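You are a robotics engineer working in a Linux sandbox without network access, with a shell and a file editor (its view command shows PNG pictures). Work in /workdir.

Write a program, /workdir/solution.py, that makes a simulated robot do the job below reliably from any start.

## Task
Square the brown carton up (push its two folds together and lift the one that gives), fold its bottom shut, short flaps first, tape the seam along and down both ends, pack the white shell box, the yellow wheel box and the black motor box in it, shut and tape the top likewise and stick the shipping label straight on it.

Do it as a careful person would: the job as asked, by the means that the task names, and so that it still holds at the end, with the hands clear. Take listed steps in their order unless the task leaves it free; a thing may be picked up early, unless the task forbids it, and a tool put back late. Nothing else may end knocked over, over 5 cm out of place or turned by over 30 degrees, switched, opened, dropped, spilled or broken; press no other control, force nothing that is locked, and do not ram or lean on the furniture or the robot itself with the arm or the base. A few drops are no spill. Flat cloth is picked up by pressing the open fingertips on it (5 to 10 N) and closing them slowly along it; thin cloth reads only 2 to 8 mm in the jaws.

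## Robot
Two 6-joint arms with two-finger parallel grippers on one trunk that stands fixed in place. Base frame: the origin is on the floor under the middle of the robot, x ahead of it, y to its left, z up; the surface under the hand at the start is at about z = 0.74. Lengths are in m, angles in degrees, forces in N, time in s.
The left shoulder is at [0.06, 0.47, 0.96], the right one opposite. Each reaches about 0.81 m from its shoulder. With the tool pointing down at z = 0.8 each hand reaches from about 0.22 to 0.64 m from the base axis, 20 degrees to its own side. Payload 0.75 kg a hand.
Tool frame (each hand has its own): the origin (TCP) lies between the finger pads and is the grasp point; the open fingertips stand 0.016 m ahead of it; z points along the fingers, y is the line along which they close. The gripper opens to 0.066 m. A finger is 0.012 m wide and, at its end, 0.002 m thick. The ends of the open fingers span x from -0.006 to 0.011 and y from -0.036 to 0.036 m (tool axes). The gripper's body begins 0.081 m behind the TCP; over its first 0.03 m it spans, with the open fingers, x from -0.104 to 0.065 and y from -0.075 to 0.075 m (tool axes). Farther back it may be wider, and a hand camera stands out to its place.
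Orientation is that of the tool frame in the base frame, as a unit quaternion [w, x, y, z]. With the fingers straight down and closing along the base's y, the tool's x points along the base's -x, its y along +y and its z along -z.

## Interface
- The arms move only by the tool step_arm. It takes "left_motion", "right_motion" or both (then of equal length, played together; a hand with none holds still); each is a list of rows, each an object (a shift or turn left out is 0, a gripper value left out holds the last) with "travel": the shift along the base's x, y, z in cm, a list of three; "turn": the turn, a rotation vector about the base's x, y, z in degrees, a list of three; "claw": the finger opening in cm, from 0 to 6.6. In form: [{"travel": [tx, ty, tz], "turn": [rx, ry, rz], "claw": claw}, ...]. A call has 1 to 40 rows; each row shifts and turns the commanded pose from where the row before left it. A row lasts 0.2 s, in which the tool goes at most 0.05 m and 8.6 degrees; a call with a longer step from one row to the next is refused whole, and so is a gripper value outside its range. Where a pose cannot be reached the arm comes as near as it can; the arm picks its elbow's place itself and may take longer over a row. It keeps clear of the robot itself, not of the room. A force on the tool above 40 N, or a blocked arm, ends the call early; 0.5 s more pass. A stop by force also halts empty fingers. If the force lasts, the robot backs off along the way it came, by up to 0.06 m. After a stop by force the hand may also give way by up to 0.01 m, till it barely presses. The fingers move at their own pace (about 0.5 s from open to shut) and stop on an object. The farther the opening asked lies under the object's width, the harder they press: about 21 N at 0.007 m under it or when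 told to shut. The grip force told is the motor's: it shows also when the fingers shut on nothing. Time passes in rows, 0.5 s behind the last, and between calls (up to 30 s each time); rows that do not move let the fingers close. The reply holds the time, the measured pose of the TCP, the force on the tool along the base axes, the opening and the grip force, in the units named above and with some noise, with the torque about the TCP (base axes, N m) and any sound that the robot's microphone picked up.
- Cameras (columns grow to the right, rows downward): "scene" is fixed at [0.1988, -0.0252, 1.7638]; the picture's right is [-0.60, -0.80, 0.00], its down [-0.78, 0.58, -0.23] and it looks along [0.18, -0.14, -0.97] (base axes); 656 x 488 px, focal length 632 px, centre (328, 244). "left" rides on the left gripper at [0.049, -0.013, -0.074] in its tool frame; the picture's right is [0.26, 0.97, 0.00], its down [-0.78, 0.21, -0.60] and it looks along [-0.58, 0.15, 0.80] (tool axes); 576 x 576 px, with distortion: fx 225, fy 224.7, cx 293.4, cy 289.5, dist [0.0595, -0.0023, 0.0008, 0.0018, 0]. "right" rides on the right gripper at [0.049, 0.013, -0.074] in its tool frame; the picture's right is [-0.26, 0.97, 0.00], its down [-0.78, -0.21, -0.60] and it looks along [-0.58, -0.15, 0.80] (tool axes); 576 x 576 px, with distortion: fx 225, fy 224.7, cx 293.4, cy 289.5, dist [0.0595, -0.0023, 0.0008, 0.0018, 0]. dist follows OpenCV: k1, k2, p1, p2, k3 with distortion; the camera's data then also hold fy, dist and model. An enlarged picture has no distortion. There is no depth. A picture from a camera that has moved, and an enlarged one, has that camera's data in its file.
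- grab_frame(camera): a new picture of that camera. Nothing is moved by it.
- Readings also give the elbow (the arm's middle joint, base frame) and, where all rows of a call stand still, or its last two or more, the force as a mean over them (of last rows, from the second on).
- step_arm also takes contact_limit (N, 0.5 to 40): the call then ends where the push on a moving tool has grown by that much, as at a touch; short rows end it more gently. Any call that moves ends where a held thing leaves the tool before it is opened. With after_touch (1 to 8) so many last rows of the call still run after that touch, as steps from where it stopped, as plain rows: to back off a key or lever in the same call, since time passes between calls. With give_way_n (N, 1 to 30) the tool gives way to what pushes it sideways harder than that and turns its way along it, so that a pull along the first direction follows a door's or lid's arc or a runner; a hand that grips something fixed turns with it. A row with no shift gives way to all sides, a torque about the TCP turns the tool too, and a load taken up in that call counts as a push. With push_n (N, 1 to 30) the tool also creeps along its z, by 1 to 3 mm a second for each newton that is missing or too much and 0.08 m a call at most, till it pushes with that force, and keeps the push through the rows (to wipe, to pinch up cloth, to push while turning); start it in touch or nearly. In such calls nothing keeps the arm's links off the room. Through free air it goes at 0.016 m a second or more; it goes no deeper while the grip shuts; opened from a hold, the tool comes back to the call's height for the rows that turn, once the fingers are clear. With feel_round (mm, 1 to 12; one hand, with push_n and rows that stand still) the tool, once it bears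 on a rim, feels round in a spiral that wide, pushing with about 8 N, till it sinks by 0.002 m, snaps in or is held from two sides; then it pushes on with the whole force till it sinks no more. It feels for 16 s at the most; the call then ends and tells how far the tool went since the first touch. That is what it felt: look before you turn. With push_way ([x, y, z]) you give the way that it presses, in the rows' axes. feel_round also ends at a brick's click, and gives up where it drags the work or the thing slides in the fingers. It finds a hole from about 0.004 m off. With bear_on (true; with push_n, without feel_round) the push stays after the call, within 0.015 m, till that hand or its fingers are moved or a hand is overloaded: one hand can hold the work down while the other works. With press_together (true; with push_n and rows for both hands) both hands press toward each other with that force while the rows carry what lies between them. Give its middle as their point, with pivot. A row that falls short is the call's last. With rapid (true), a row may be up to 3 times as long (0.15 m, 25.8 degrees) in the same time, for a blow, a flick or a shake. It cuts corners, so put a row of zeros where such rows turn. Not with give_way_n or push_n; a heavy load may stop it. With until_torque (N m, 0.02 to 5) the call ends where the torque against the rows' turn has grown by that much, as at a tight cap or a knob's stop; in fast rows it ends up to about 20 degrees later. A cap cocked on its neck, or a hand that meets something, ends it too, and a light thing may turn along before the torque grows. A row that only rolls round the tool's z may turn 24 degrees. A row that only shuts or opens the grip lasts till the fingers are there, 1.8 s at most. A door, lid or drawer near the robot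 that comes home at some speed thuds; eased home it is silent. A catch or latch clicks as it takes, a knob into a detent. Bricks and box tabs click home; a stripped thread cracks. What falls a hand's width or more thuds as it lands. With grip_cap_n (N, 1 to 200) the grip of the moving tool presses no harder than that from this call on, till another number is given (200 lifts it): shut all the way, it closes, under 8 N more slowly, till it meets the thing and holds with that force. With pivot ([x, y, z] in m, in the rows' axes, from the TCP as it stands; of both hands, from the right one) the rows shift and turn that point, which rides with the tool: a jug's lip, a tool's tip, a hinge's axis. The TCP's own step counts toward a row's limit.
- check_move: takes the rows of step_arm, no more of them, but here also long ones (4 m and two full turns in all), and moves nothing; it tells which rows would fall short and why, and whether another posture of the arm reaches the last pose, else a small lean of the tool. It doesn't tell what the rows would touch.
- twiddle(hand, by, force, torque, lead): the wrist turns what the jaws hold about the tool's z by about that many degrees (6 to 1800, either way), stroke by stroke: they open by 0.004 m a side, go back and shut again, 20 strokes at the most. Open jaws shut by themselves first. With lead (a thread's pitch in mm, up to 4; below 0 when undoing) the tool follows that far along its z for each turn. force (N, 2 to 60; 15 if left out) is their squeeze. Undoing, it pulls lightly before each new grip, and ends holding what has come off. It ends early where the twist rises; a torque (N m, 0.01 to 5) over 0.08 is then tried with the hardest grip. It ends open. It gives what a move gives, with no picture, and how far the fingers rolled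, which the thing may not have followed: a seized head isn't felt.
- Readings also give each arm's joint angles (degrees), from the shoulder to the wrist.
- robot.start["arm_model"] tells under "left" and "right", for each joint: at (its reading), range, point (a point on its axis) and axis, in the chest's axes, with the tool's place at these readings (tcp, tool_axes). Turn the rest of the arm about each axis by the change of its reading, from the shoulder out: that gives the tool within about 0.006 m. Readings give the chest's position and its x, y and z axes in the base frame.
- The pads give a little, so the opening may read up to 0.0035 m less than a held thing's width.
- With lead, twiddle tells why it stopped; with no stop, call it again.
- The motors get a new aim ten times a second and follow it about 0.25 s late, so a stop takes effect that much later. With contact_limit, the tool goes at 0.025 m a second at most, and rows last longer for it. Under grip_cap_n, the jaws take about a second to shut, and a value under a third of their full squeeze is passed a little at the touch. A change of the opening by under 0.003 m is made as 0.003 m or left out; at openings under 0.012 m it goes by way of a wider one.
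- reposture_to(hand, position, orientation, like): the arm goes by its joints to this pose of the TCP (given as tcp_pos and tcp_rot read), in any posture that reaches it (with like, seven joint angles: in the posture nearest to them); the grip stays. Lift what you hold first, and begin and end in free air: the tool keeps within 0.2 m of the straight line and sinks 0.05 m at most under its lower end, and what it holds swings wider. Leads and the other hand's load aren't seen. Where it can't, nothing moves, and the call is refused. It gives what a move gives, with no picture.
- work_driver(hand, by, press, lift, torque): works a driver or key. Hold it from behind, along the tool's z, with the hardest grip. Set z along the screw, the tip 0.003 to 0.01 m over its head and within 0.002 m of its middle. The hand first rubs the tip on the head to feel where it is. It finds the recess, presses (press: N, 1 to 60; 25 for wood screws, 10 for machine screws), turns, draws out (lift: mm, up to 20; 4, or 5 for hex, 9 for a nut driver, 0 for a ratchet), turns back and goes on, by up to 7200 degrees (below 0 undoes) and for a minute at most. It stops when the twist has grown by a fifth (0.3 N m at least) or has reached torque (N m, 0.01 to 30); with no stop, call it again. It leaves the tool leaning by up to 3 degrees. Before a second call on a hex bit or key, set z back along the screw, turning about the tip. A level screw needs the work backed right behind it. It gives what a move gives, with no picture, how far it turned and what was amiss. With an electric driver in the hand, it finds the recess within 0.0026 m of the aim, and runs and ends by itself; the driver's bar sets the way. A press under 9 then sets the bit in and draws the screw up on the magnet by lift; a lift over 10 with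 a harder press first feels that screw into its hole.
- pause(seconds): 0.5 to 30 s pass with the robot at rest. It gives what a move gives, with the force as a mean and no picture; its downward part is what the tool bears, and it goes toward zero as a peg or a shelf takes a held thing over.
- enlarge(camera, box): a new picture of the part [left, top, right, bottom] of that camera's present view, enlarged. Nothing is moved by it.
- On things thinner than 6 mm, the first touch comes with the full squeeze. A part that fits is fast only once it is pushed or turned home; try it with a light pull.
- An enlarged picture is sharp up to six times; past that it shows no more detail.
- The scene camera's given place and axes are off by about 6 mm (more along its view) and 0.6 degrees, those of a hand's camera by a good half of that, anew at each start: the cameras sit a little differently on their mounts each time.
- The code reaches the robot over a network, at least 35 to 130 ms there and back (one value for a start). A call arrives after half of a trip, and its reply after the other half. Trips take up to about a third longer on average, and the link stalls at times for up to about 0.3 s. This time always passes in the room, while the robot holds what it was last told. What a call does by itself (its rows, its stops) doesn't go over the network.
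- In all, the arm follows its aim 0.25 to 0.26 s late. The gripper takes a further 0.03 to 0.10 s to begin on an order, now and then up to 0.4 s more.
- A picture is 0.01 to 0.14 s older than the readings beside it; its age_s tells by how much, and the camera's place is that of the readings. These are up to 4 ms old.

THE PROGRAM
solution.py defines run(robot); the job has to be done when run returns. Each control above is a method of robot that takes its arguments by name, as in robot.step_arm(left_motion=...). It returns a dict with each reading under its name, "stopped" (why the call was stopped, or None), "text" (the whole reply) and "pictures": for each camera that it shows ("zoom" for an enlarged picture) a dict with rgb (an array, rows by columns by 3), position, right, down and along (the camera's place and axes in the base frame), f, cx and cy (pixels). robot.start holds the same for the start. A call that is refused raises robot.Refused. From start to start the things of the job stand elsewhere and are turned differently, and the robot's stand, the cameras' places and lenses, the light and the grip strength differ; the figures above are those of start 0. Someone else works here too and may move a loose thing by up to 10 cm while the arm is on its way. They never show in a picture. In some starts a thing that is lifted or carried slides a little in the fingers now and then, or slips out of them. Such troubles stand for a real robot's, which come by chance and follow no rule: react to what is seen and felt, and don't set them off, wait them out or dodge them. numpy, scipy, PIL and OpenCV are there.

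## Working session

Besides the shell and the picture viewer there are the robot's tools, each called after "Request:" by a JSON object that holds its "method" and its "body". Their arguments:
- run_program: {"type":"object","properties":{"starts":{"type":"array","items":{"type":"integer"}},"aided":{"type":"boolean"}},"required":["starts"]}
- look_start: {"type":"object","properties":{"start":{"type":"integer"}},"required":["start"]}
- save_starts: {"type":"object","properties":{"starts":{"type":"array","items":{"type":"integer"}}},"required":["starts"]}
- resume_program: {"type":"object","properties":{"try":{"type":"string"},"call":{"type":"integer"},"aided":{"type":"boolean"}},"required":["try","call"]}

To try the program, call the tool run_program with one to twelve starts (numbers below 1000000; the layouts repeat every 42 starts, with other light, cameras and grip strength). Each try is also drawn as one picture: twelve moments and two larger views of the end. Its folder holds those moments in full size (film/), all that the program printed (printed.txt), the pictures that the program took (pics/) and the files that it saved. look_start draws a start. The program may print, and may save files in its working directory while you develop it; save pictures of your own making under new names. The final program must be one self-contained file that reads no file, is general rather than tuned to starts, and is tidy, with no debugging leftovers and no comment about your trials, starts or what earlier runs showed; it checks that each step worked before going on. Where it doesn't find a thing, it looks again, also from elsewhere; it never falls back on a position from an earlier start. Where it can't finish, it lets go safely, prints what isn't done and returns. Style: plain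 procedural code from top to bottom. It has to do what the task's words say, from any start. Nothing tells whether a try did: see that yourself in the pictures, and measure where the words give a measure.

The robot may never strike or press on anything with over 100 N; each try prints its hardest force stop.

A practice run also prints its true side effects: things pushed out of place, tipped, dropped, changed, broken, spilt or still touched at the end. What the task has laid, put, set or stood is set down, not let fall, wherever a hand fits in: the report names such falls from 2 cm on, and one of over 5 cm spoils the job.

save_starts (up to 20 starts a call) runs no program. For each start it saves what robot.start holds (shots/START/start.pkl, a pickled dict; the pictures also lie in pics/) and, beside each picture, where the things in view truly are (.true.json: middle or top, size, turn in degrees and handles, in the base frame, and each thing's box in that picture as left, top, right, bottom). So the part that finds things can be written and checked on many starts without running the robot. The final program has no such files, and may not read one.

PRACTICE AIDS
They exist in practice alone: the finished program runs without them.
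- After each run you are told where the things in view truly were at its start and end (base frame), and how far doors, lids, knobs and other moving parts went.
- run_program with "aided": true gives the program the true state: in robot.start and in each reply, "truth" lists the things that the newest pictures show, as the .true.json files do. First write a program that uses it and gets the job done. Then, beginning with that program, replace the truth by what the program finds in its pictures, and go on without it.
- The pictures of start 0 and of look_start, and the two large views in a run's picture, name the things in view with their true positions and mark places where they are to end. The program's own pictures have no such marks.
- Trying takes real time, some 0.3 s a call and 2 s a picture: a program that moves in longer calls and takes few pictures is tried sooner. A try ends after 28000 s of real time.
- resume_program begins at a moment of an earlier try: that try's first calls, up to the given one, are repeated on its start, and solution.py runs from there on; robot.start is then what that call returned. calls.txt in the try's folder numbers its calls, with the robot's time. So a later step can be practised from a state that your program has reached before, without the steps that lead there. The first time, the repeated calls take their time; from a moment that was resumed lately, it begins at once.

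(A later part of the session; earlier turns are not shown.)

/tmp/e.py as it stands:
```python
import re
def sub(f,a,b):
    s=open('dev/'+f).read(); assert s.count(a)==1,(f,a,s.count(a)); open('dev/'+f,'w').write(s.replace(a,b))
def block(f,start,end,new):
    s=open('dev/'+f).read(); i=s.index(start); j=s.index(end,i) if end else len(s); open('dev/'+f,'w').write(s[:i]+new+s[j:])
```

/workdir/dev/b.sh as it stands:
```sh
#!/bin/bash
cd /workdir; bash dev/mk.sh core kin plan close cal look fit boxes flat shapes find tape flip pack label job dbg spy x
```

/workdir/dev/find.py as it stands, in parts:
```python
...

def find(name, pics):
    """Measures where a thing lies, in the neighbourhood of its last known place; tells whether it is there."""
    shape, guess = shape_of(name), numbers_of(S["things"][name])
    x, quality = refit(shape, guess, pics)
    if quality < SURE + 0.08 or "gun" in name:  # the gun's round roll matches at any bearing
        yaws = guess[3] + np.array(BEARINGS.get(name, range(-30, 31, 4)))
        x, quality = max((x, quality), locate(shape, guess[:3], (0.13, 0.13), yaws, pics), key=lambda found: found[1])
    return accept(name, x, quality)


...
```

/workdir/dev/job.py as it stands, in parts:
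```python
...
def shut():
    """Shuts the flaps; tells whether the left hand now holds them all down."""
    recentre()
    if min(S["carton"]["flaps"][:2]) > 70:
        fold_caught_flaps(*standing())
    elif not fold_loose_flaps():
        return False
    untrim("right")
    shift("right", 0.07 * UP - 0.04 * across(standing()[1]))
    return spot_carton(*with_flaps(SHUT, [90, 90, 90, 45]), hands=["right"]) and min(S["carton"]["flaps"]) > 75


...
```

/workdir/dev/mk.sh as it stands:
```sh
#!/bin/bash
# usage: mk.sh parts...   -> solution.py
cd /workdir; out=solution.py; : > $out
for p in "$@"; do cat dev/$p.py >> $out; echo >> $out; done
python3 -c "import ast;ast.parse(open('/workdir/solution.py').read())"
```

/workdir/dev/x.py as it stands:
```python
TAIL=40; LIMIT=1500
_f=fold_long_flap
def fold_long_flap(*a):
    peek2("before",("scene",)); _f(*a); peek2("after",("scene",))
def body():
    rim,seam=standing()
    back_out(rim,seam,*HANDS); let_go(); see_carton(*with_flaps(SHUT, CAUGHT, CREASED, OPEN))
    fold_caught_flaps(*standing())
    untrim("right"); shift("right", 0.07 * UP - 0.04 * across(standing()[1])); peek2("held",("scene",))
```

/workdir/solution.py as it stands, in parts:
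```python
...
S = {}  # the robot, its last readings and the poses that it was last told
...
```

Request:
{"method": "resume_program", "body": {"try": "132_start22", "call": 148, "aided": true}}

```text
start 22: the program ran to its end; ended at 331 s after 35 calls; force stops 0; side effects: parcel back bottom is still touched; parcel front bottom is still touched; sold shell is still touched; sold wheels is still touched; sold motor is still touched; picture: runs/139_start22/film.png
truly, at the start (base frame, m): white shell box middle [0.392, 0.026, 0.774], turned 9.0 degrees; brown carton inside top [0.382, -0.135, 0.818], turned -91.0 degrees; yellow wheel box middle [0.453, 0.133, 0.755], turned 81.0 degrees; black motor box middle [0.365, 0.234, 0.758], turned -4.0 degrees; shipping label middle [0.558, 0.145, 0.815], turned -90.0 degrees; brown carton left bottom flap middle [0.342, -0.099, 0.748], turned to 0.0 degrees (shut 90.0, open 0.0); brown carton front bottom flap middle [0.338, -0.134, 0.742], turned to 0.0 degrees (shut 90.0, open 0.0); brown carton left wall middle [0.427, -0.1, 0.748], turned to 2.0 degrees (shut 90.0, open 0.0); brown carton back bottom flap middle [0.336, -0.284, 0.751], turned to 0.0 degrees (shut 90.0, open 0.0); brown carton back wall middle [0.425, -0.285, 0.751], turned to 178.0 degrees (shut 90.0, open 0.0); brown carton left top flap middle [0.512, -0.101, 0.748], turned to 0.0 degrees (shut 90.0, open 0.0); brown carton front top flap middle [0.515, -0.137, 0.742], turned to 0.0 degrees (shut 90.0, open 0.0); label feeder middle [0.596, 0.145, 0.777], turned -90.0 degrees; brown carton back top flap middle [0.514, -0.287, 0.751], turned to 0.0 degrees (shut 90.0, open 0.0); red tote middle [0.475, 0.42, 0.754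], turned -90.0 degrees
truly, at the end (base frame, m): brown carton middle [0.42, -0.086, 0.866], turned 139.0 degrees; white shell box middle [-0.081, -0.005, 0.867], turned -90.0 degrees; brown carton inside top [0.37, -0.144, 0.911], turned 139.0 degrees; yellow wheel box middle [0.005, 0.04, 0.848], turned -90.0 degrees; black motor box middle [0.006, -0.072, 0.851], turned -90.0 degrees; shipping label middle [0.558, 0.145, 0.815], turned -90.0 degrees; brown carton right bottom flap middle [0.314, -0.095, 0.913], turned to 90.0 degrees (shut 90.0, open 0.0); brown carton back bottom flap middle [0.344, -0.173, 0.917], turned to 90.3 degrees (shut 90.0, open 0.0); brown carton front bottom flap middle [0.395, -0.115, 0.917], turned to 89.4 degrees (shut 90.0, open 0.0); brown carton right wall middle [0.285, -0.07, 0.866], turned to 89.7 degrees (shut 90.0, open 0.0); brown carton back wall middle [0.319, -0.201, 0.866], turned to 90.3 degrees (shut 90.0, open 0.0); brown carton left bottom flap middle [0.425, -0.192, 0.913], turned to 90.0 degrees (shut 90.0, open 0.0); brown carton right top flap middle [0.285, -0.07, 0.781], turned to 0.0 degrees (shut 90.0, open 0.0); brown carton left wall middle [0.454, -0.217, 0.866], turned to 89.7 degrees (shut 90.0, open 0.0); brown carton back top flap middle [0.321, -0.199, 0.778], turned to 4.3 degrees (shut 90.0, open 0.0); brown carton front top flap middle [0.421, -0.085, 0.778], turned to -1.0 degrees (shut 90.0, open 0.0)
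truly, parts that move: brown carton left bottom flap turns from 90 (shut) to 0 (open) degrees: 0 at the start, 0 to 93.2 on the way, 90 at the end; brown carton front bottom flap turns from 90 (shut) to 0 (open) degrees: 0 at the start, 0 to 89.4 on the way, 89.4 at the end; brown carton left wall turns from 90 (shut) to 0 (open) degrees: 2 at the start, 2 to 89.8 on the way, 89.7 at the end; brown carton back bottom flap turns from 90 (shut) to 0 (open) degrees: 0 at the start, 0 to 90.3 on the way, 90.3 at the end; brown carton back wall turns from 90 (shut) to 0 (open) degrees: 178 at the start, 90.2 to 178 on the way, 90.3 at the end; brown carton left top flap turns from 90 (shut) to 0 (open) degrees: 0 at the start, 0 to 0 on the way, -0 at the end; brown carton front top flap turns from 90 (shut) to 0 (open) degrees: 0 at the start, -1 to 4.3 on the way, -1 at the end; brown carton back top flap turns from 90 (shut) to 0 (open) degrees: 0 at the start, -1 to 4.3 on the way, 4.3 at the end
restored 135 call 151
   std [366 -145 865] -40.5 th90 [52 57 19 27] q[28 32 27 21 27 32 33] err [0 2 -1] 0.0 -0 [-32 -27 -2 1]
before l e[-1 1 -1] F[-10 1 0] g0 r e[-1 -1 -1] F[2 3 1] g0 | [1 -2 1] -0.0 th90 [83 84 22 26]
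after  l e[1 6 -2] F[-8 4 1] g0 r e[-1 4 2] F[1 -6 19] g0 | [2 9 0] -0.5 th90 [90 90 22 90]
before l e[-1 0 -14] F[-1 -1 -4] g0 r e[-1 5 3] F[2 -3 19] g0 | [2 10 0] -0.6 th90 [90 90 22 90]
after  l e[6 -3 6] F[-3 0 20] g0 r e[0 5 2] F[1 -2 22] g0 | [2 10 0] -0.6 th90 [90 90 89 90]
held   l e[8 -3 5] F[-1 1 22] g0 r e[-2 0 0] F[0 1 -3] g0 | [2 3 0] -0.5 th90 [90 90 89 90]
## END call 186 rss 142
```

```bash
cd /workdir; python3 - <<'E'
exec(open('/tmp/e.py').read())
sub('job.py','''    if min(S["carton"]["flaps"][:2]) > 70:
        fold_caught''','''    short, long = S["carton"]["flaps"].reshape(2, 2)
    if min(short) > 70 or min(short) > 40 and max(long) > 15:  # a long flap leans in so far only over the short ones
        fold_caught''')
E
echo 'TAIL=1; LIMIT=1400' > dev/x.py; bash dev/mk.sh core kin plan close cal look fit boxes flat shapes find tape flip pack label job; python3 -m pyflakes solution.py 2>/dev/null | head; cat dev/fake.py | head -56 | cut -c1-170 | head -30; timeout 100 python3 dev/fake.py 0.15 3 2>&1 | tail -3; bash dev/b.sh
```

```text
"""Runs the job on an ideal robot with perception stubbed, to catch Python errors. usage: fake.py [failure rate]"""
import sys,pickle,time,random
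import numpy as np
src="".join(open('/workdir/dev/%s.py'%p).read() for p in "core kin plan close cal look fit boxes flat shapes find tape flip pack label job".split()) if len(sys.argv)<4 el
exec(src)
RATE=float(sys.argv[1]) if len(sys.argv)>1 else 0; random.seed(int(sys.argv[2]) if len(sys.argv)>2 else 0)
def bad(k=1): return random.random()<RATE*k
class Fake:
    class Refused(Exception): pass
    def __init__(s):
        s.P={h:(REST[h][0].copy(),REST[h][1].copy()) for h in HANDS}; s.o={h:0.066 for h in HANDS}; s.t=0; s.n=0; s.start=s.reply()
    def reply(s,text="",stopped=None):
        r={"t":s.t,"stopped":stopped,"text":text}
        for h in HANDS:
            p,R=s.P[h]; x,y,z,w=Rotation.from_matrix(R).as_quat(); q=solve_arm(h,within_reach(h,p,R,0.6),R)
            r.update({h+"_tcp_pos":list(p),h+"_tcp_rot":[w,x,y,z],h+"_ft_force":[0,0,0],h+"_opening":s.o[h],h+"_gripper_force":0,h+"_joint angles":list(np.insert(q,2,0)),
        s.n+=1; return r
    def step_arm(s,**k):
        for h in HANDS:
            rows=k.get(h+"_motion",[]); assert len(rows)<=40
            for row in rows:
                d=np.array(row.get("travel",[0,0,0]))/100; w=np.array(row.get("turn",[0,0,0.])); assert np.linalg.norm(d)<=0.05 and np.linalg.norm(w)<=8.6
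                s.P[h]=(s.P[h][0]+d,from_rotvec(w)@s.P[h][1])
                if "claw" in row:
                    assert 0<=row["claw"]<=6.6001,row
                    s.o[h]=row["claw"]/100
                    if row["claw"]==0:
                        f=sys._getframe(2); n=f.f_code.co_name
                        s.o[h]=0 if bad() else f.f_locals["box"]["size"][1] if n=="take_box" else 0.022 if "gun" in n else 0.003 if n=="stand_up" else 0
        s.t+=0.5+0.2*max(len(k.get(h+"_motion",[])) for h in HANDS)
  File "<string>", line 838, in traced
  File "<string>", line 213, in project
KeyError: 'position'
```

```bash
cd /workdir; sed -n 31,56p dev/fake.py | cut -c1-200; sed -i 's/^def find(name/def unmoved(*a): return not bad()\ndef find(name/' dev/fake.py; grep -c unmoved dev/fake.py; timeout 60 python3 dev/fake.py 0.15 3 2>&1 | tail -3
```

```text
        if bad(0.05): return s.reply("stopped","force")
        return s.reply("heard: snap" if bad(0.05) else "heard: rip")
    def pause(s,seconds): s.t+=seconds; return s.reply()
    def reposture_to(s,**k): return s.reply()
def flipped(h): return False
def command_for(hand,p,R,flip=None): return within_reach(hand,p+S["trim"][hand],R,0.598),R
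def mark(n): print("%s %d %.0f"%(n,S["robot"].n,S["robot"].t),end=" | ")
def gl(*a): pass
def ints(v,k=1): return ""
def calibrate(): return [{}]
def sight(c): S["robot"].n+=1; return {}
PLACES={"feeder":[.576,.144,.815,3],"gun":[.395,-.581,.77,7],"white":[.557,.019,.774,0],"yellow":[.454,.144,.754,3],"black":[.334,.096,.758,-61]}
def locate(shape,centre,span,yaws,pics):
    f=sys._getframe(1); name=f.f_locals.get("name")
    if name is None: return np.r_[centre,yaws[len(yaws)//2]],0.5
    return (numbers_of(S["things"][name]) if name in S["things"] else np.array(PLACES[name])),0.1 if bad() else 0.5
def refit(shape,guess,pics,spread=None): return np.array(guess,float),0.1 if bad() else 0.5
def clearest(shape,x,pics): return pics
def fit_carton(guess,pics): return guess,0.1 if bad() else 0.5
def tape_contrast(pics): return np.array([0 if bad() else 1])
def feeder_empty(*a): return not bad()
r=Fake(); t0=time.time()
if "run" in globals(): run(r)
else: begin(r); body()
print("\ncalls",r.n,"t",round(r.t),"cpu",round(time.time()-t0))
0
  File "<string>", line 838, in traced
  File "<string>", line 213, in project
KeyError: 'position'
```

```bash
cd /workdir; sed -i 's/^def clearest(/def fit(shape,guess,spread,pics): return np.array(guess,float),0.1 if bad() else 0.5\ndef clearest(/' dev/fake.py; for s in 3 4; do timeout 60 python3 dev/fake.py 0.15 $s 2>&1 | tail -2 | cut -c1-200; done; tail -1 solution.py; grep -n "LIMIT=" solution.py
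```

```text
calls 556 t 867 cpu 7

calls 647 t 1036 cpu 7

2479:TAIL=1; LIMIT=1400
```

Request:
{"method": "run_program", "body": {"starts": [64,73,74,75,76,77,78,79,81,82,83], "aided": false}}

```text
start 64: the program ran to its end; ended at 1348 s after 782 calls; force stops 0; side effects: none; picture: runs/140_start64/film.png
truly, at the start (base frame, m): brown carton middle [0.427, -0.136, 0.742], turned -91.0 degrees; white shell box middle [0.392, 0.026, 0.774], turned 8.0 degrees; brown carton inside top [0.382, -0.135, 0.818], turned -91.0 degrees; yellow wheel box middle [0.453, 0.133, 0.755], turned 81.0 degrees; black motor box middle [0.365, 0.234, 0.758], turned -4.0 degrees; shipping label middle [0.558, 0.145, 0.815], turned -90.0 degrees; brown carton back bottom flap middle [0.336, -0.284, 0.751], turned to 0.0 degrees (shut 90.0, open 0.0); brown carton back wall middle [0.425, -0.286, 0.751], turned to 178.0 degrees (shut 90.0, open 0.0); brown carton front bottom flap middle [0.338, -0.135, 0.742], turned to 0.0 degrees (shut 90.0, open 0.0); brown carton left bottom flap middle [0.342, -0.099, 0.748], turned to 0.0 degrees (shut 90.0, open 0.0); brown carton left wall middle [0.427, -0.101, 0.748], turned to 2.0 degrees (shut 90.0, open 0.0); brown carton back top flap middle [0.514, -0.287, 0.751], turned to 0.0 degrees (shut 90.0, open 0.0); brown carton front top flap middle [0.515, -0.137, 0.742], turned to 0.0 degrees (shut 90.0, open 0.0); brown carton left top flap middle [0.512, -0.102, 0.748], turned to 0.0 degrees (shut 90.0, open 0.0); label feeder middle [0.596, 0.145, 0.777], turned -90.0 degrees; red tape gun middle [0.489, -0.549, 0.769], turned 7.0 degrees
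truly, at the end (base frame, m): brown carton middle [0.275, -0.206, 0.792], turned 132.0 degrees; white shell box middle [0.302, -0.188, 0.781], turned -48.0 degrees; brown carton inside top [0.332, -0.155, 0.748], turned 132.0 degrees; yellow wheel box middle [0.341, -0.094, 0.762], turned -55.0 degrees; black motor box middle [0.392, -0.183, 0.765], turned -139.0 degrees; shipping label middle [0.366, -0.131, 0.845], turned -139.0 degrees; brown carton left top flap middle [0.384, -0.211, 0.839], turned to 89.8 degrees (shut 90.0, open 0.0); brown carton front top flap middle [0.303, -0.18, 0.843], turned to 90.0 degrees (shut 90.0, open 0.0); red tote middle [0.475, 0.42, 0.754], turned -90.0 degrees; brown carton left wall middle [0.409, -0.241, 0.792], turned to 92.3 degrees (shut 90.0, open 0.0); brown carton back top flap middle [0.365, -0.134, 0.843], turned to 90.1 degrees (shut 90.0, open 0.0); brown carton right top flap middle [0.284, -0.103, 0.839], turned to 89.8 degrees (shut 90.0, open 0.0); red tape gun middle [0.488, -0.549, 0.769], turned 7.0 degrees; brown carton left bottom flap middle [0.384, -0.211, 0.745], turned to 89.7 degrees (shut 90.0, open 0.0); brown carton front bottom flap middle [0.303, -0.18, 0.742], turned to 90.0 degrees (shut 90.0, open 0.0); brown carton back wall middle [0.394, -0.108, 0.792], turned to 87.7 degrees (shut 90.0, open 0.0)
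truly, parts that move: brown carton back bottom flap turns from 90 (shut) to 0 (open) degrees: 0 at the start, -9 to 90.4 on the way, 90 at the end; brown carton back wall turns from 90 (shut) to 0 (open) degrees: 178 at the start, 45 to 178 on the way, 87.7 at the end; brown carton front bottom flap turns from 90 (shut) to 0 (open) degrees: 0 at the start, 0 to 90.3 on the way, 90 at the end; brown carton left bottom flap turns from 90 (shut) to 0 (open) degrees: 0 at the start, 0 to 104.9 on the way, 89.7 at the end; brown carton left wall turns from 90 (shut) to 0 (open) degrees: 2 at the start, 2 to 135 on the way, 92.3 at the end; brown carton back top flap turns from 90 (shut) to 0 (open) degrees: 0 at the start, -95.7 to 90.3 on the way, 90.1 at the end; brown carton front top flap turns from 90 (shut) to 0 (open) degrees: 0 at the start, -100.6 to 90.4 on the way, 90 at the end; brown carton left top flap turns from 90 (shut) to 0 (open) degrees: 0 at the start, 0 to 104.9 on the way, 89.8 at the end
## END call 782 rss 355

start 73: the program ran to its end; ended at 1244 s after 728 calls; force stops 1, the hardest at 41 N; side effects: none; picture: runs/140_start73/film.png
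truly, at the start (base frame, m): brown carton middle [0.342, -0.055, 0.742], turned -103.0 degrees; white shell box middle [0.509, 0.133, 0.774], turned -6.0 degrees; brown carton inside top [0.299, -0.045, 0.818], turned -103.0 degrees; yellow wheel box middle [0.314, 0.252, 0.755], turned -10.0 degrees; black motor box middle [0.267, 0.345, 0.758], turned -62.0 degrees; shipping label middle [0.466, 0.273, 0.815], turned -83.0 degrees; brown carton left bottom flap middle [0.267, -0.002, 0.748], turned to 0.0 degrees (shut 90.0, open 0.0); brown carton left wall middle [0.35, -0.02, 0.748], turned to 2.0 degrees (shut 90.0, open 0.0); brown carton front bottom flap middle [0.256, -0.035, 0.742], turned to 0.0 degrees (shut 90.0, open 0.0); label feeder middle [0.504, 0.278, 0.777], turned -83.0 degrees; brown carton left top flap middle [0.433, -0.039, 0.748], turned to 0.0 degrees (shut 90.0, open 0.0); brown carton front top flap middle [0.429, -0.074, 0.742], turned to 0.0 degrees (shut 90.0, open 0.0); brown carton back bottom flap middle [0.223, -0.182, 0.751], turned to 0.0 degrees (shut 90.0, open 0.0); brown carton back wall middle [0.31, -0.201, 0.751], turned to 178.0 degrees (shut 90.0, open 0.0); brown carton back top flap middle [0.396, -0.22, 0.751], turned to 0.0 degrees (shut 90.0, open 0.0); red tote middle [0.375, 0.57, 0.754], turned -90.0 degrees
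truly, at the end (base frame, m): brown carton middle [0.284, -0.211, 0.792], turned 137.0 degrees; white shell box middle [0.307, -0.188, 0.781], turned -43.0 degrees; brown carton inside top [0.337, -0.155, 0.748], turned 137.0 degrees; yellow wheel box middle [0.337, -0.098, 0.762], turned -43.0 degrees; shipping label middle [0.369, -0.128, 0.845], turned -134.0 degrees; brown carton left top flap middle [0.394, -0.206, 0.839], turned to 90.0 degrees (shut 90.0, open 0.0); brown carton front top flap middle [0.31, -0.183, 0.843], turned to 90.1 degrees (shut 90.0, open 0.0); red tape gun middle [0.384, -0.391, 0.769], turned 21.0 degrees; brown carton left wall middle [0.42, -0.234, 0.792], turned to 92.4 degrees (shut 90.0, open 0.0); red tote middle [0.375, 0.57, 0.754], turned -90.0 degrees; brown carton back top flap middle [0.368, -0.131, 0.843], turned to 90.3 degrees (shut 90.0, open 0.0); silver trophy middle [0.345, -0.635, 0.777], turned -99.0 degrees; gold trophy middle [0.255, -0.635, 0.777], turned -84.0 degrees; brown carton right top flap middle [0.284, -0.108, 0.839], turned to 90.0 degrees (shut 90.0, open 0.0); label feeder middle [0.504, 0.278, 0.777], turned -83.0 degrees; brown carton left bottom flap middle [0.394, -0.206, 0.745], turned to 89.7 degrees (shut 90.0, open 0.0)
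truly, parts that move: brown carton left bottom flap turns from 90 (shut) to 0 (open) degrees: 0 at the start, 0 to 108.9 on the way, 89.7 at the end; brown carton left wall turns from 90 (shut) to 0 (open) degrees: 2 at the start, 2 to 135 on the way, 92.4 at the end; brown carton front bottom flap turns from 90 (shut) to 0 (open) degrees: 0 at the start, 0 to 90.3 on the way, 90 at the end; brown carton left top flap turns from 90 (shut) to 0 (open) degrees: 0 at the start, 0 to 107.2 on the way, 90 at the end; brown carton front top flap turns from 90 (shut) to 0 (open) degrees: 0 at the start, -99.8 to 90.4 on the way, 90.1 at the end; brown carton back bottom flap turns from 90 (shut) to 0 (open) degrees: 0 at the start, -11.5 to 90.4 on the way, 90 at the end; brown carton back wall turns from 90 (shut) to 0 (open) degrees: 178 at the start, 45 to 178 on the way, 87.6 at the end; brown carton back top flap turns from 90 (shut) to 0 (open) degrees: 0 at the start, -98.4 to 90.3 on the way, 90.3 at the end
## END call 728 rss 358

start 74: the program ran to its end; ended at 1171 s after 690 calls; force stops 0; side effects: none; picture: runs/140_start74/film.png
truly, at the start (base frame, m): brown carton middle [0.424, -0.041, 0.742], turned -67.0 degrees; white shell box middle [0.557, 0.174, 0.774], turned 21.0 degrees; brown carton inside top [0.383, -0.058, 0.818], turned -67.0 degrees; yellow wheel box middle [0.348, 0.156, 0.755], turned 122.0 degrees; black motor box middle [0.368, 0.301, 0.758], turned -63.0 degrees; shipping label middle [0.509, 0.303, 0.815], turned -84.0 degrees; brown carton left bottom flap middle [0.332, -0.041, 0.748], turned to 0.0 degrees (shut 90.0, open 0.0); brown carton front bottom flap middle [0.342, -0.075, 0.742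], turned to 0.0 degrees (shut 90.0, open 0.0); brown carton left wall middle [0.41, -0.008, 0.748], turned to 2.0 degrees (shut 90.0, open 0.0); brown carton back bottom flap middle [0.4, -0.213, 0.751], turned to 0.0 degrees (shut 90.0, open 0.0); brown carton left top flap middle [0.488, 0.025, 0.748], turned to 0.0 degrees (shut 90.0, open 0.0); brown carton back wall middle [0.482, -0.179, 0.751], turned to 178.0 degrees (shut 90.0, open 0.0); brown carton front top flap middle [0.506, -0.006, 0.742], turned to 0.0 degrees (shut 90.0, open 0.0); brown carton back top flap middle [0.564, -0.145, 0.751], turned to 0.0 degrees (shut 90.0, open 0.0); label feeder middle [0.547, 0.307, 0.777], turned -84.0 degrees; red tape gun middle [0.489, -0.399, 0.769], turned 7.0 degrees
truly, at the end (base frame, m): brown carton middle [0.282, -0.218, 0.792], turned 136.0 degrees; white shell box middle [0.31, -0.195, 0.781], turned -44.0 degrees; brown carton inside top [0.336, -0.163, 0.748], turned 136.0 degrees; yellow wheel box middle [0.339, -0.099, 0.762], turned -42.0 degrees; black motor box middle [0.396, -0.185, 0.765], turned -135.0 degrees; shipping label middle [0.367, -0.132, 0.845], turned -134.0 degrees; brown carton left top flap middle [0.39, -0.215, 0.839], turned to 89.9 degrees (shut 90.0, open 0.0); brown carton front top flap middle [0.309, -0.191, 0.843], turned to 90.1 degrees (shut 90.0, open 0.0); brown carton left wall middle [0.417, -0.242, 0.792], turned to 90.9 degrees (shut 90.0, open 0.0); brown carton back top flap middle [0.365, -0.137, 0.843], turned to 90.2 degrees (shut 90.0, open 0.0); gold trophy middle [0.355, -0.635, 0.777], turned -84.0 degrees; red tape gun middle [0.491, -0.389, 0.769], turned 18.0 degrees; red tote middle [0.475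, 0.57, 0.754], turned -90.0 degrees; brown carton right top flap middle [0.284, -0.113, 0.839], turned to 89.9 degrees (shut 90.0, open 0.0); silver trophy middle [0.445, -0.635, 0.777], turned -99.0 degrees; brown carton left bottom flap middle [0.39, -0.215, 0.745], turned to 89.7 degrees (shut 90.0, open 0.0)
truly, parts that move: brown carton left bottom flap turns from 90 (shut) to 0 (open) degrees: 0 at the start, 0 to 110.6 on the way, 89.7 at the end; brown carton front bottom flap turns from 90 (shut) to 0 (open) degrees: 0 at the start, 0 to 90.3 on the way, 90 at the end; brown carton left wall turns from 90 (shut) to 0 (open) degrees: 2 at the start, 2 to 135 on the way, 90.9 at the end; brown carton back bottom flap turns from 90 (shut) to 0 (open) degrees: 0 at the start, -8.9 to 90.3 on the way, 90 at the end; brown carton left top flap turns from 90 (shut) to 0 (open) degrees: 0 at the start, -0.2 to 106.6 on the way, 89.9 at the end; brown carton back wall turns from 90 (shut) to 0 (open) degrees: 178 at the start, 45 to 178 on the way, 89.1 at the end; brown carton front top flap turns from 90 (shut) to 0 (open) degrees: 0 at the start, -101.2 to 90.4 on the way, 90.1 at the end; brown carton back top flap turns from 90 (shut) to 0 (open) degrees: 0 at the start, -94.2 to 90.3 on the way, 90.2 at the end
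## END call 690 rss 356

start 75: the program ran to its end; ended at 129 s after 78 calls; force stops 0; side effects: none; picture: runs/140_start75/film.png
truly, at the start (base frame, m): brown carton middle [0.387, -0.205, 0.742], turned -82.0 degrees; white shell box middle [0.358, -0.021, 0.774], turned -167.0 degrees; brown carton inside top [0.343, -0.211, 0.818], turned -82.0 degrees; yellow wheel box middle [0.226, -0.003, 0.755], turned 93.0 degrees; black motor box middle [0.317, 0.168, 0.758], turned 109.0 degrees; shipping label middle [0.427, 0.118, 0.815], turned -80.0 degrees; brown carton back wall middle [0.407, -0.354, 0.751], turned to 178.0 degrees (shut 90.0, open 0.0); label feeder middle [0.464, 0.125, 0.777], turned -80.0 degrees; brown carton back top flap middle [0.495, -0.342, 0.751], turned to 0.0 degrees (shut 90.0, open 0.0); brown carton back bottom flap middle [0.319, -0.366, 0.751], turned to 0.0 degrees (shut 90.0, open 0.0); brown carton left wall middle [0.382, -0.17, 0.748], turned to 2.0 degrees (shut 90.0, open 0.0); brown carton front top flap middle [0.475, -0.193, 0.742], turned to 0.0 degrees (shut 90.0, open 0.0); brown carton left top flap middle [0.466, -0.159, 0.748], turned to 0.0 degrees (shut 90.0, open 0.0); brown carton front bottom flap middle [0.299, -0.217, 0.742], turned to 0.0 degrees (shut 90.0, open 0.0); brown carton left bottom flap middle [0.298, -0.182, 0.748], turned to 0.0 degrees (shut 90.0, open 0.0); red tape gun middle [0.389, -0.549, 0.769], turned 7.0 degrees
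truly, at the end (base frame, m): brown carton middle [0.387, -0.205, 0.742], turned -82.0 degrees; white shell box middle [0.358, -0.021, 0.774], turned -167.0 degrees; brown carton inside top [0.343, -0.211, 0.818], turned -82.0 degrees; yellow wheel box middle [0.226, -0.003, 0.755], turned 93.0 degrees; black motor box middle [0.317, 0.168, 0.758], turned 109.0 degrees; shipping label middle [0.427, 0.118, 0.815], turned -80.0 degrees; red tote middle [0.375, 0.42, 0.754], turned -90.0 degrees; brown carton back bottom flap middle [0.319, -0.366, 0.751], turned to 0.0 degrees (shut 90.0, open 0.0); red tape gun middle [0.389, -0.549, 0.769], turned 7.0 degrees; brown carton back wall middle [0.407, -0.354, 0.751], turned to 178.0 degrees (shut 90.0, open 0.0); brown carton front bottom flap middle [0.299, -0.217, 0.742], turned to 0.0 degrees (shut 90.0, open 0.0); brown carton back top flap middle [0.495, -0.342, 0.751], turned to 0.0 degrees (shut 90.0, open 0.0); purple step gauge middle [0.26, 0.659, 0.756], turned -87.0 degrees; brown carton left bottom flap middle [0.298, -0.182, 0.748], turned to 0.0 degrees (shut 90.0, open 0.0); brown carton left wall middle [0.382, -0.17, 0.748], turned to 2.0 degrees (shut 90.0, open 0.0); green battery tin middle [0.325, 0.706, 0.759], turned -95.0 degrees
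truly, parts that move: brown carton back wall turns from 90 (shut) to 0 (open) degrees: 178 at the start, 178 to 178 on the way, 178 at the end; brown carton back top flap turns from 90 (shut) to 0 (open) degrees: 0 at the start, 0 to 0 on the way, 0 at the end; brown carton back bottom flap turns from 90 (shut) to 0 (open) degrees: 0 at the start, 0 to 0 on the way, 0 at the end; brown carton left wall turns from 90 (shut) to 0 (open) degrees: 2 at the start, 2 to 2 on the way, 2 at the end; brown carton front top flap turns from 90 (shut) to 0 (open) degrees: 0 at the start, 0 to 0 on the way, 0 at the end; brown carton left top flap turns from 90 (shut) to 0 (open) degrees: 0 at the start, 0 to 0 on the way, 0 at the end; brown carton front bottom flap turns from 90 (shut) to 0 (open) degrees: 0 at the start, 0 to 0 on the way, 0 at the end; brown carton left bottom flap turns from 90 (shut) to 0 (open) degrees: 0 at the start, 0 to 0 on the way, 0 at the end
## END call 78 rss 356

start 76: the program ran to its end; ended at 1217 s after 707 calls; force stops 0; side effects: none; picture: runs/140_start76/film.png
truly, at the start (base frame, m): brown carton middle [0.386, -0.039, 0.742], turned -63.0 degrees; white shell box middle [0.449, 0.162, 0.774], turned -6.0 degrees; brown carton inside top [0.346, -0.059, 0.818], turned -63.0 degrees; yellow wheel box middle [0.327, 0.179, 0.755], turned 96.0 degrees; black motor box middle [0.437, 0.264, 0.758], turned -144.0 degrees; shipping label middle [0.515, 0.291, 0.815], turned -90.0 degrees; brown carton left wall middle [0.37, -0.007, 0.748], turned to 2.0 degrees (shut 90.0, open 0.0); brown carton left bottom flap middle [0.294, -0.045, 0.748], turned to 0.0 degrees (shut 90.0, open 0.0); brown carton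 front bottom flap middle [0.307, -0.079, 0.742], turned to 0.0 degrees (shut 90.0, open 0.0); brown carton left top flap middle [0.446, 0.031, 0.748], turned to 0.0 degrees (shut 90.0, open 0.0); brown carton front top flap middle [0.465, 0.001, 0.742], turned to 0.0 degrees (shut 90.0, open 0.0); brown carton back wall middle [0.453, -0.173, 0.751], turned to 178.0 degrees (shut 90.0, open 0.0); brown carton back bottom flap middle [0.374, -0.212, 0.751], turned to 0.0 degrees (shut 90.0, open 0.0); brown carton back top flap middle [0.533, -0.133, 0.751], turned to 0.0 degrees (shut 90.0, open 0.0); label feeder middle [0.553, 0.291, 0.777], turned -90.0 degrees; red tape gun middle [0.439, -0.399, 0.769], turned 7.0 degrees
truly, at the end (base frame, m): brown carton middle [0.287, -0.207, 0.792], turned 137.0 degrees; white shell box middle [0.312, -0.189, 0.781], turned -42.0 degrees; yellow wheel box middle [0.341, -0.096, 0.762], turned -44.0 degrees; black motor box middle [0.404, -0.173, 0.765], turned 45.0 degrees; shipping label middle [0.371, -0.121, 0.845], turned -133.0 degrees; brown carton left top flap middle [0.397, -0.203, 0.839], turned to 89.9 degrees (shut 90.0, open 0.0); brown carton front top flap middle [0.313, -0.179, 0.843], turned to 90.1 degrees (shut 90.0, open 0.0); red tape gun middle [0.437, -0.389, 0.769], turned 19.0 degrees; brown carton left wall middle [0.423, -0.23, 0.792], turned to 92.4 degrees (shut 90.0, open 0.0); red tote middle [0.425, 0.57, 0.754], turned -90.0 degrees; gold trophy middle [0.305, -0.635, 0.777], turned -84.0 degrees; brown carton back top flap middle [0.371, -0.127, 0.843], turned to 90.2 degrees (shut 90.0, open 0.0); silver trophy middle [0.395, -0.635, 0.777], turned -99.0 degrees; brown carton right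 top flap middle [0.287, -0.104, 0.839], turned to 89.9 degrees (shut 90.0, open 0.0); brown carton left bottom flap middle [0.397, -0.203, 0.745], turned to 89.7 degrees (shut 90.0, open 0.0); label feeder middle [0.553, 0.291, 0.777], turned -90.0 degrees
truly, parts that move: brown carton left wall turns from 90 (shut) to 0 (open) degrees: 2 at the start, 2 to 135 on the way, 92.4 at the end; brown carton left bottom flap turns from 90 (shut) to 0 (open) degrees: 0 at the start, 0 to 111.7 on the way, 89.7 at the end; brown carton front bottom flap turns from 90 (shut) to 0 (open) degrees: 0 at the start, 0 to 90.3 on the way, 90 at the end; brown carton left top flap turns from 90 (shut) to 0 (open) degrees: 0 at the start, -0.2 to 107 on the way, 89.9 at the end; brown carton front top flap turns from 90 (shut) to 0 (open) degrees: 0 at the start, -101.7 to 90.4 on the way, 90.1 at the end; brown carton back wall turns from 90 (shut) to 0 (open) degrees: 178 at the start, 45 to 178 on the way, 87.6 at the end; brown carton back bottom flap turns from 90 (shut) to 0 (open) degrees: 0 at the start, -8.7 to 90.3 on the way, 90 at the end; brown carton back top flap turns from 90 (shut) to 0 (open) degrees: 0 at the start, -95.3 to 90.3 on the way, 90.2 at the end
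## END call 707 rss 360

start 77: the program ran to its end; ended at 1112 s after 652 calls; force stops 0; side effects: none; picture: runs/140_start77/film.png
truly, at the start (base frame, m): brown carton middle [0.489, -0.174, 0.742], turned -86.0 degrees; white shell box middle [0.473, -0.01, 0.774], turned -7.0 degrees; brown carton inside top [0.445, -0.177, 0.818], turned -86.0 degrees; yellow wheel box middle [0.404, 0.07, 0.755], turned 172.0 degrees; black motor box middle [0.483, 0.156, 0.758], turned 173.0 degrees; shipping label middle [0.583, 0.135, 0.815], turned -84.0 degrees; brown carton back bottom flap middle [0.411, -0.33, 0.751], turned to 0.0 degrees (shut 90.0, open 0.0); brown carton front bottom flap middle [0.4, -0.18, 0.742], turned to 0.0 degrees (shut 90.0, open 0.0); brown carton back wall middle [0.5, -0.324, 0.751], turned to 178.0 degrees (shut 90.0, open 0.0); brown carton left bottom flap middle [0.402, -0.145, 0.748], turned to 0.0 degrees (shut 90.0, open 0.0); brown carton left wall middle [0.486, -0.139, 0.748], turned to 2.0 degrees (shut 90.0, open 0.0); brown carton back top flap middle [0.589, -0.317, 0.751], turned to 0.0 degrees (shut 90.0, open 0.0); brown carton front top flap middle [0.578, -0.168, 0.742], turned to 0.0 degrees (shut 90.0, open 0.0); brown carton left top flap middle [0.571, -0.133, 0.748], turned to 0.0 degrees (shut 90.0, open 0.0); label feeder middle [0.621, 0.139, 0.777], turned -84.0 degrees; red tape gun middle [0.489, -0.549, 0.769], turned 7.0 degrees
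truly, at the end (base frame, m): brown carton middle [0.272, -0.222, 0.792], turned 136.0 degrees; white shell box middle [0.297, -0.197, 0.781], turned 136.0 degrees; brown carton inside top [0.326, -0.167, 0.748], turned 136.0 degrees; yellow wheel box middle [0.325, -0.102, 0.762], turned 133.0 degrees; black motor box middle [0.386, -0.186, 0.765], turned 44.0 degrees; shipping label middle [0.356, -0.137, 0.845], turned -134.0 degrees; brown carton left top flap middle [0.378, -0.217, 0.839], turned to 89.9 degrees (shut 90.0, open 0.0); brown carton front top flap middle [0.299, -0.195, 0.843], turned to 90.1 degrees (shut 90.0, open 0.0); red tote middle [0.475, 0.42, 0.754], turned -90.0 degrees; brown carton left wall middle [0.406, -0.244, 0.792], turned to 89.6 degrees (shut 90.0, open 0.0); brown carton back top flap middle [0.352, -0.138, 0.843], turned to 90.2 degrees (shut 90.0, open 0.0); brown carton right top flap middle [0.272, -0.115, 0.839], turned to 89.9 degrees (shut 90.0, open 0.0); red tape gun middle [0.49, -0.553, 0.769], turned 8.0 degrees; brown carton left bottom flap middle [0.378, -0.217, 0.745], turned to 89.7 degrees (shut 90.0, open 0.0); brown carton front bottom flap middle [0.299, -0.194, 0.742], turned to 90.0 degrees (shut 90.0, open 0.0); brown carton back wall middle [0.378, -0.111, 0.792], turned to 90.4 degrees (shut 90.0, open 0.0)
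truly, parts that move: brown carton back bottom flap turns from 90 (shut) to 0 (open) degrees: 0 at the start, -8.5 to 90.4 on the way, 90 at the end; brown carton front bottom flap turns from 90 (shut) to 0 (open) degrees: 0 at the start, 0 to 90.3 on the way, 90 at the end; brown carton back wall turns from 90 (shut) to 0 (open) degrees: 178 at the start, 45 to 178 on the way, 90.4 at the end; brown carton left bottom flap turns from 90 (shut) to 0 (open) degrees: 0 at the start, 0 to 112.4 on the way, 89.7 at the end; brown carton left wall turns from 90 (shut) to 0 (open) degrees: 2 at the start, 2 to 135 on the way, 89.6 at the end; brown carton back top flap turns from 90 (shut) to 0 (open) degrees: 0 at the start, -96.3 to 90.3 on the way, 90.2 at the end; brown carton front top flap turns from 90 (shut) to 0 (open) degrees: 0 at the start, -101.2 to 90.4 on the way, 90.1 at the end; brown carton left top flap turns from 90 (shut) to 0 (open) degrees: 0 at the start, 0 to 106.9 on the way, 89.9 at the end
## END call 652 rss 356

start 78: the program ran to its end; ended at 1100 s after 663 calls; force stops 0; side effects: none; picture: runs/140_start78/film.png
truly, at the start (base frame, m): brown carton middle [0.416, -0.088, 0.742], turned -85.0 degrees; white shell box middle [0.466, 0.073, 0.774], turned 179.0 degrees; brown carton inside top [0.371, -0.092, 0.818], turned -85.0 degrees; yellow wheel box middle [0.412, 0.168, 0.755], turned -157.0 degrees; black motor box middle [0.404, 0.27, 0.758], turned 76.0 degrees; shipping label middle [0.573, 0.248, 0.815], turned -106.0 degrees; brown carton left bottom flap middle [0.328, -0.06, 0.748], turned to 0.0 degrees (shut 90.0, open 0.0); brown carton front bottom flap middle [0.327, -0.096, 0.742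], turned to 0.0 degrees (shut 90.0, open 0.0); brown carton left wall middle [0.412, -0.053, 0.748], turned to 2.0 degrees (shut 90.0, open 0.0); brown carton left top flap middle [0.497, -0.045, 0.748], turned to 0.0 degrees (shut 90.0, open 0.0); brown carton back bottom flap middle [0.341, -0.245, 0.751], turned to 0.0 degrees (shut 90.0, open 0.0); brown carton front top flap middle [0.504, -0.08, 0.742], turned to 0.0 degrees (shut 90.0, open 0.0); brown carton back wall middle [0.429, -0.237, 0.751], turned to 178.0 degrees (shut 90.0, open 0.0); brown carton back top flap middle [0.518, -0.229, 0.751], turned to 0.0 degrees (shut 90.0, open 0.0); label feeder middle [0.609, 0.238, 0.777], turned -106.0 degrees; carton leaflet middle [0.757, -0.083, 0.873], turned -98.0 degrees
truly, at the end (base frame, m): brown carton middle [0.283, -0.218, 0.792], turned 136.0 degrees; white shell box middle [0.309, -0.198, 0.781], turned 137.0 degrees; brown carton inside top [0.337, -0.163, 0.748], turned 136.0 degrees; yellow wheel box middle [0.336, -0.105, 0.762], turned -44.0 degrees; shipping label middle [0.371, -0.135, 0.845], turned -135.0 degrees; brown carton left top flap middle [0.393, -0.215, 0.839], turned to 89.9 degrees (shut 90.0, open 0.0); brown carton front top flap middle [0.31, -0.19, 0.843], turned to 90.1 degrees (shut 90.0, open 0.0); brown carton left wall middle [0.419, -0.243, 0.792], turned to 92.3 degrees (shut 90.0, open 0.0); red tote middle [0.475, 0.52, 0.754], turned -90.0 degrees; brown carton back top flap middle [0.368, -0.139, 0.843], turned to 90.2 degrees (shut 90.0, open 0.0); red tape gun middle [0.491, -0.451, 0.769], turned 12.0 degrees; brown carton right top flap middle [0.285, -0.114, 0.839], turned to 89.9 degrees (shut 90.0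, open 0.0); brown carton left bottom flap middle [0.393, -0.215, 0.745], turned to 89.7 degrees (shut 90.0, open 0.0); gold trophy middle [0.355, -0.685, 0.777], turned -84.0 degrees; brown carton front bottom flap middle [0.31, -0.19, 0.742], turned to 90.0 degrees (shut 90.0, open 0.0); silver trophy middle [0.445, -0.685, 0.777], turned -99.0 degrees
truly, parts that move: brown carton left bottom flap turns from 90 (shut) to 0 (open) degrees: 0 at the start, 0 to 109 on the way, 89.7 at the end; brown carton front bottom flap turns from 90 (shut) to 0 (open) degrees: 0 at the start, 0 to 90.3 on the way, 90 at the end; brown carton left wall turns from 90 (shut) to 0 (open) degrees: 2 at the start, 2 to 135 on the way, 92.3 at the end; brown carton left top flap turns from 90 (shut) to 0 (open) degrees: 0 at the start, 0 to 105 on the way, 89.9 at the end; brown carton back bottom flap turns from 90 (shut) to 0 (open) degrees: 0 at the start, -8.6 to 90.4 on the way, 90 at the end; brown carton front top flap turns from 90 (shut) to 0 (open) degrees: 0 at the start, -100.6 to 90.5 on the way, 90.1 at the end; brown carton back wall turns from 90 (shut) to 0 (open) degrees: 178 at the start, 45 to 178 on the way, 87.7 at the end; brown carton back top flap turns from 90 (shut) to 0 (open) degrees: 0 at the start, -94.9 to 90.3 on the way, 90.2 at the end
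## END call 663 rss 357

start 79: the program ran to its end; ended at 1539 s after 902 calls; force stops 1, the hardest at 40 N; side effects: none; picture: runs/140_start79/film.png
truly, at the start (base frame, m): brown carton middle [0.392, -0.103, 0.742], turned -81.0 degrees; white shell box middle [0.347, 0.111, 0.774], turned -28.0 degrees; brown carton inside top [0.348, -0.11, 0.818], turned -81.0 degrees; yellow wheel box middle [0.379, 0.234, 0.755], turned 159.0 degrees; black motor box middle [0.566, 0.056, 0.758], turned -66.0 degrees; shipping label middle [0.531, 0.252, 0.815], turned -96.0 degrees; label feeder middle [0.569, 0.248, 0.777], turned -96.0 degrees; brown carton front bottom flap middle [0.305, -0.116, 0.742], turned to 0.0 degrees (shut 90.0, open 0.0); brown carton left bottom flap middle [0.303, -0.081, 0.748], turned to 0.0 degrees (shut 90.0, open 0.0); brown carton back bottom flap middle [0.327, -0.264, 0.751], turned to 0.0 degrees (shut 90.0, open 0.0); brown carton left wall middle [0.387, -0.068, 0.748], turned to 2.0 degrees (shut 90.0, open 0.0); brown carton left top flap middle [0.471, -0.055, 0.748], turned to 0.0 degrees (shut 90.0, open 0.0); brown carton back wall middle [0.415, -0.251, 0.751], turned to 178.0 degrees (shut 90.0, open 0.0); brown carton front top flap middle [0.48, -0.089, 0.742], turned to 0.0 degrees (shut 90.0, open 0.0); brown carton back top flap middle [0.503, -0.238, 0.751], turned to 0.0 degrees (shut 90.0, open 0.0); red tote middle [0.425, 0.52, 0.754], turned -90.0 degrees
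truly, at the end (base frame, m): brown carton middle [0.308, -0.2, 0.792], turned 135.0 degrees; white shell box middle [0.329, -0.183, 0.781], turned -45.0 degrees; brown carton inside top [0.362, -0.146, 0.748], turned 135.0 degrees; yellow wheel box middle [0.364, -0.091, 0.762], turned -53.0 degrees; black motor box middle [0.42, -0.171, 0.765], turned -139.0 degrees; shipping label middle [0.531, 0.252, 0.815], turned -96.0 degrees; brown carton back top flap middle [0.394, -0.123, 0.843], turned to 89.9 degrees (shut 90.0, open 0.0); brown carton right top flap middle [0.311, -0.097, 0.839], turned to 90.0 degrees (shut 90.0, open 0.0); brown carton left top flap middle [0.418, -0.199, 0.839], turned to 90.0 degrees (shut 90.0, open 0.0); brown carton front top flap middle [0.335, -0.173, 0.843], turned to 90.3 degrees (shut 90.0, open 0.0); brown carton back wall middle [0.421, -0.096, 0.792], turned to 87.7 degrees (shut 90.0, open 0.0); brown carton left wall middle [0.444, -0.227, 0.792], turned to 92.3 degrees (shut 90.0, open 0.0); brown carton right wall middle [0.285, -0.069, 0.792], turned to 92.3 degrees (shut 90.0, open 0.0); brown carton left bottom flap middle [0.418, -0.199, 0.745], turned to 89.7 degrees (shut 90.0, open 0.0); brown carton back bottom flap middle [0.394, -0.123, 0.742], turned to 90.0 degrees (shut 90.0, open 0.0); brown carton front bottom flap middle [0.335, -0.173, 0.742], turned to 90.0 degrees (shut 90.0, open 0.0)
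truly, parts that move: brown carton front bottom flap turns from 90 (shut) to 0 (open) degrees: 0 at the start, -0.1 to 90.3 on the way, 90 at the end; brown carton left bottom flap turns from 90 (shut) to 0 (open) degrees: 0 at the start, 0 to 107.5 on the way, 89.7 at the end; brown carton back bottom flap turns from 90 (shut) to 0 (open) degrees: 0 at the start, -7.9 to 90.3 on the way, 90 at the end; brown carton left wall turns from 90 (shut) to 0 (open) degrees: 2 at the start, 2 to 135 on the way, 92.3 at the end; brown carton left top flap turns from 90 (shut) to 0 (open) degrees: 0 at the start, -0.7 to 106.4 on the way, 90 at the end; brown carton back wall turns from 90 (shut) to 0 (open) degrees: 178 at the start, 45 to 178 on the way, 87.7 at the end; brown carton front top flap turns from 90 (shut) to 0 (open) degrees: 0 at the start, -97.5 to 90.4 on the way, 90.3 at the end; brown carton back top flap turns from 90 (shut) to 0 (open) degrees: 0 at the start, -97.4 to 90.3 on the way, 89.9 at the end
## END call 902 rss 355

start 81: the program ran to its end; ended at 1099 s after 640 calls; force stops 0; side effects: none; picture: runs/140_start81/film.png
truly, at the start (base frame, m): brown carton middle [0.43, -0.11, 0.742], turned -90.0 degrees; white shell box middle [0.319, 0.049, 0.774], turned 177.0 degrees; brown carton inside top [0.385, -0.11, 0.818], turned -90.0 degrees; yellow wheel box middle [0.348, 0.155, 0.755], turned -4.0 degrees; black motor box middle [0.436, 0.26, 0.758], turned -163.0 degrees; shipping label middle [0.508, 0.195, 0.815], turned -90.0 degrees; brown carton back bottom flap middle [0.341, -0.26, 0.751], turned to 0.0 degrees (shut 90.0, open 0.0); brown carton back wall middle [0.43, -0.26, 0.751], turned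 to 178.0 degrees (shut 90.0, open 0.0); brown carton front bottom flap middle [0.341, -0.11, 0.742], turned to 0.0 degrees (shut 90.0, open 0.0); brown carton left bottom flap middle [0.345, -0.075, 0.748], turned to 0.0 degrees (shut 90.0, open 0.0); brown carton left wall middle [0.43, -0.075, 0.748], turned to 2.0 degrees (shut 90.0, open 0.0); brown carton back top flap middle [0.519, -0.26, 0.751], turned to 0.0 degrees (shut 90.0, open 0.0); brown carton front top flap middle [0.519, -0.11, 0.742], turned to 0.0 degrees (shut 90.0, open 0.0); brown carton left top flap middle [0.515, -0.075, 0.748], turned to 0.0 degrees (shut 90.0, open 0.0); label feeder middle [0.546, 0.195, 0.777], turned -90.0 degrees; red tape gun middle [0.439, -0.499, 0.769], turned 7.0 degrees
truly, at the end (base frame, m): brown carton middle [0.285, -0.215, 0.792], turned 136.0 degrees; white shell box middle [0.31, -0.196, 0.781], turned 136.0 degrees; brown carton inside top [0.337, -0.159, 0.748], turned 136.0 degrees; yellow wheel box middle [0.336, -0.099, 0.762], turned -47.0 degrees; black motor box middle [0.398, -0.181, 0.765], turned 44.0 degrees; shipping label middle [0.372, -0.131, 0.845], turned -133.0 degrees; brown carton front top flap middle [0.311, -0.187, 0.843], turned to 90.1 degrees (shut 90.0, open 0.0); brown carton left top flap middle [0.394, -0.211, 0.839], turned to 89.9 degrees (shut 90.0, open 0.0); red tote middle [0.425, 0.47, 0.754], turned -90.0 degrees; red tape gun middle [0.442, -0.5, 0.769], turned 7.0 degrees; brown carton left wall middle [0.421, -0.238, 0.792], turned to 92.3 degrees (shut 90.0, open 0.0); brown carton back top flap middle [0.369, -0.135, 0.843], turned to 90.2 degrees (shut 90.0, open 0.0); brown carton right top flap middle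 [0.285, -0.112, 0.839], turned to 89.9 degrees (shut 90.0, open 0.0); brown carton left bottom flap middle [0.394, -0.211, 0.745], turned to 89.7 degrees (shut 90.0, open 0.0); brown carton front bottom flap middle [0.311, -0.187, 0.742], turned to 90.0 degrees (shut 90.0, open 0.0)
truly, parts that move: brown carton back bottom flap turns from 90 (shut) to 0 (open) degrees: 0 at the start, -8.8 to 90.4 on the way, 90 at the end; brown carton back wall turns from 90 (shut) to 0 (open) degrees: 178 at the start, 45 to 178 on the way, 87.7 at the end; brown carton front bottom flap turns from 90 (shut) to 0 (open) degrees: 0 at the start, 0 to 90.3 on the way, 90 at the end; brown carton left bottom flap turns from 90 (shut) to 0 (open) degrees: 0 at the start, 0 to 111.6 on the way, 89.7 at the end; brown carton left wall turns from 90 (shut) to 0 (open) degrees: 2 at the start, 2 to 135 on the way, 92.3 at the end; brown carton back top flap turns from 90 (shut) to 0 (open) degrees: 0 at the start, -99.3 to 90.3 on the way, 90.2 at the end; brown carton front top flap turns from 90 (shut) to 0 (open) degrees: 0 at the start, -97.5 to 90.6 on the way, 90.1 at the end; brown carton left top flap turns from 90 (shut) to 0 (open) degrees: 0 at the start, 0 to 106 on the way, 89.9 at the end
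## END call 640 rss 361

start 82: the program ran to its end; ended at 1081 s after 645 calls; force stops 0; side effects: none; picture: runs/140_start82/film.png
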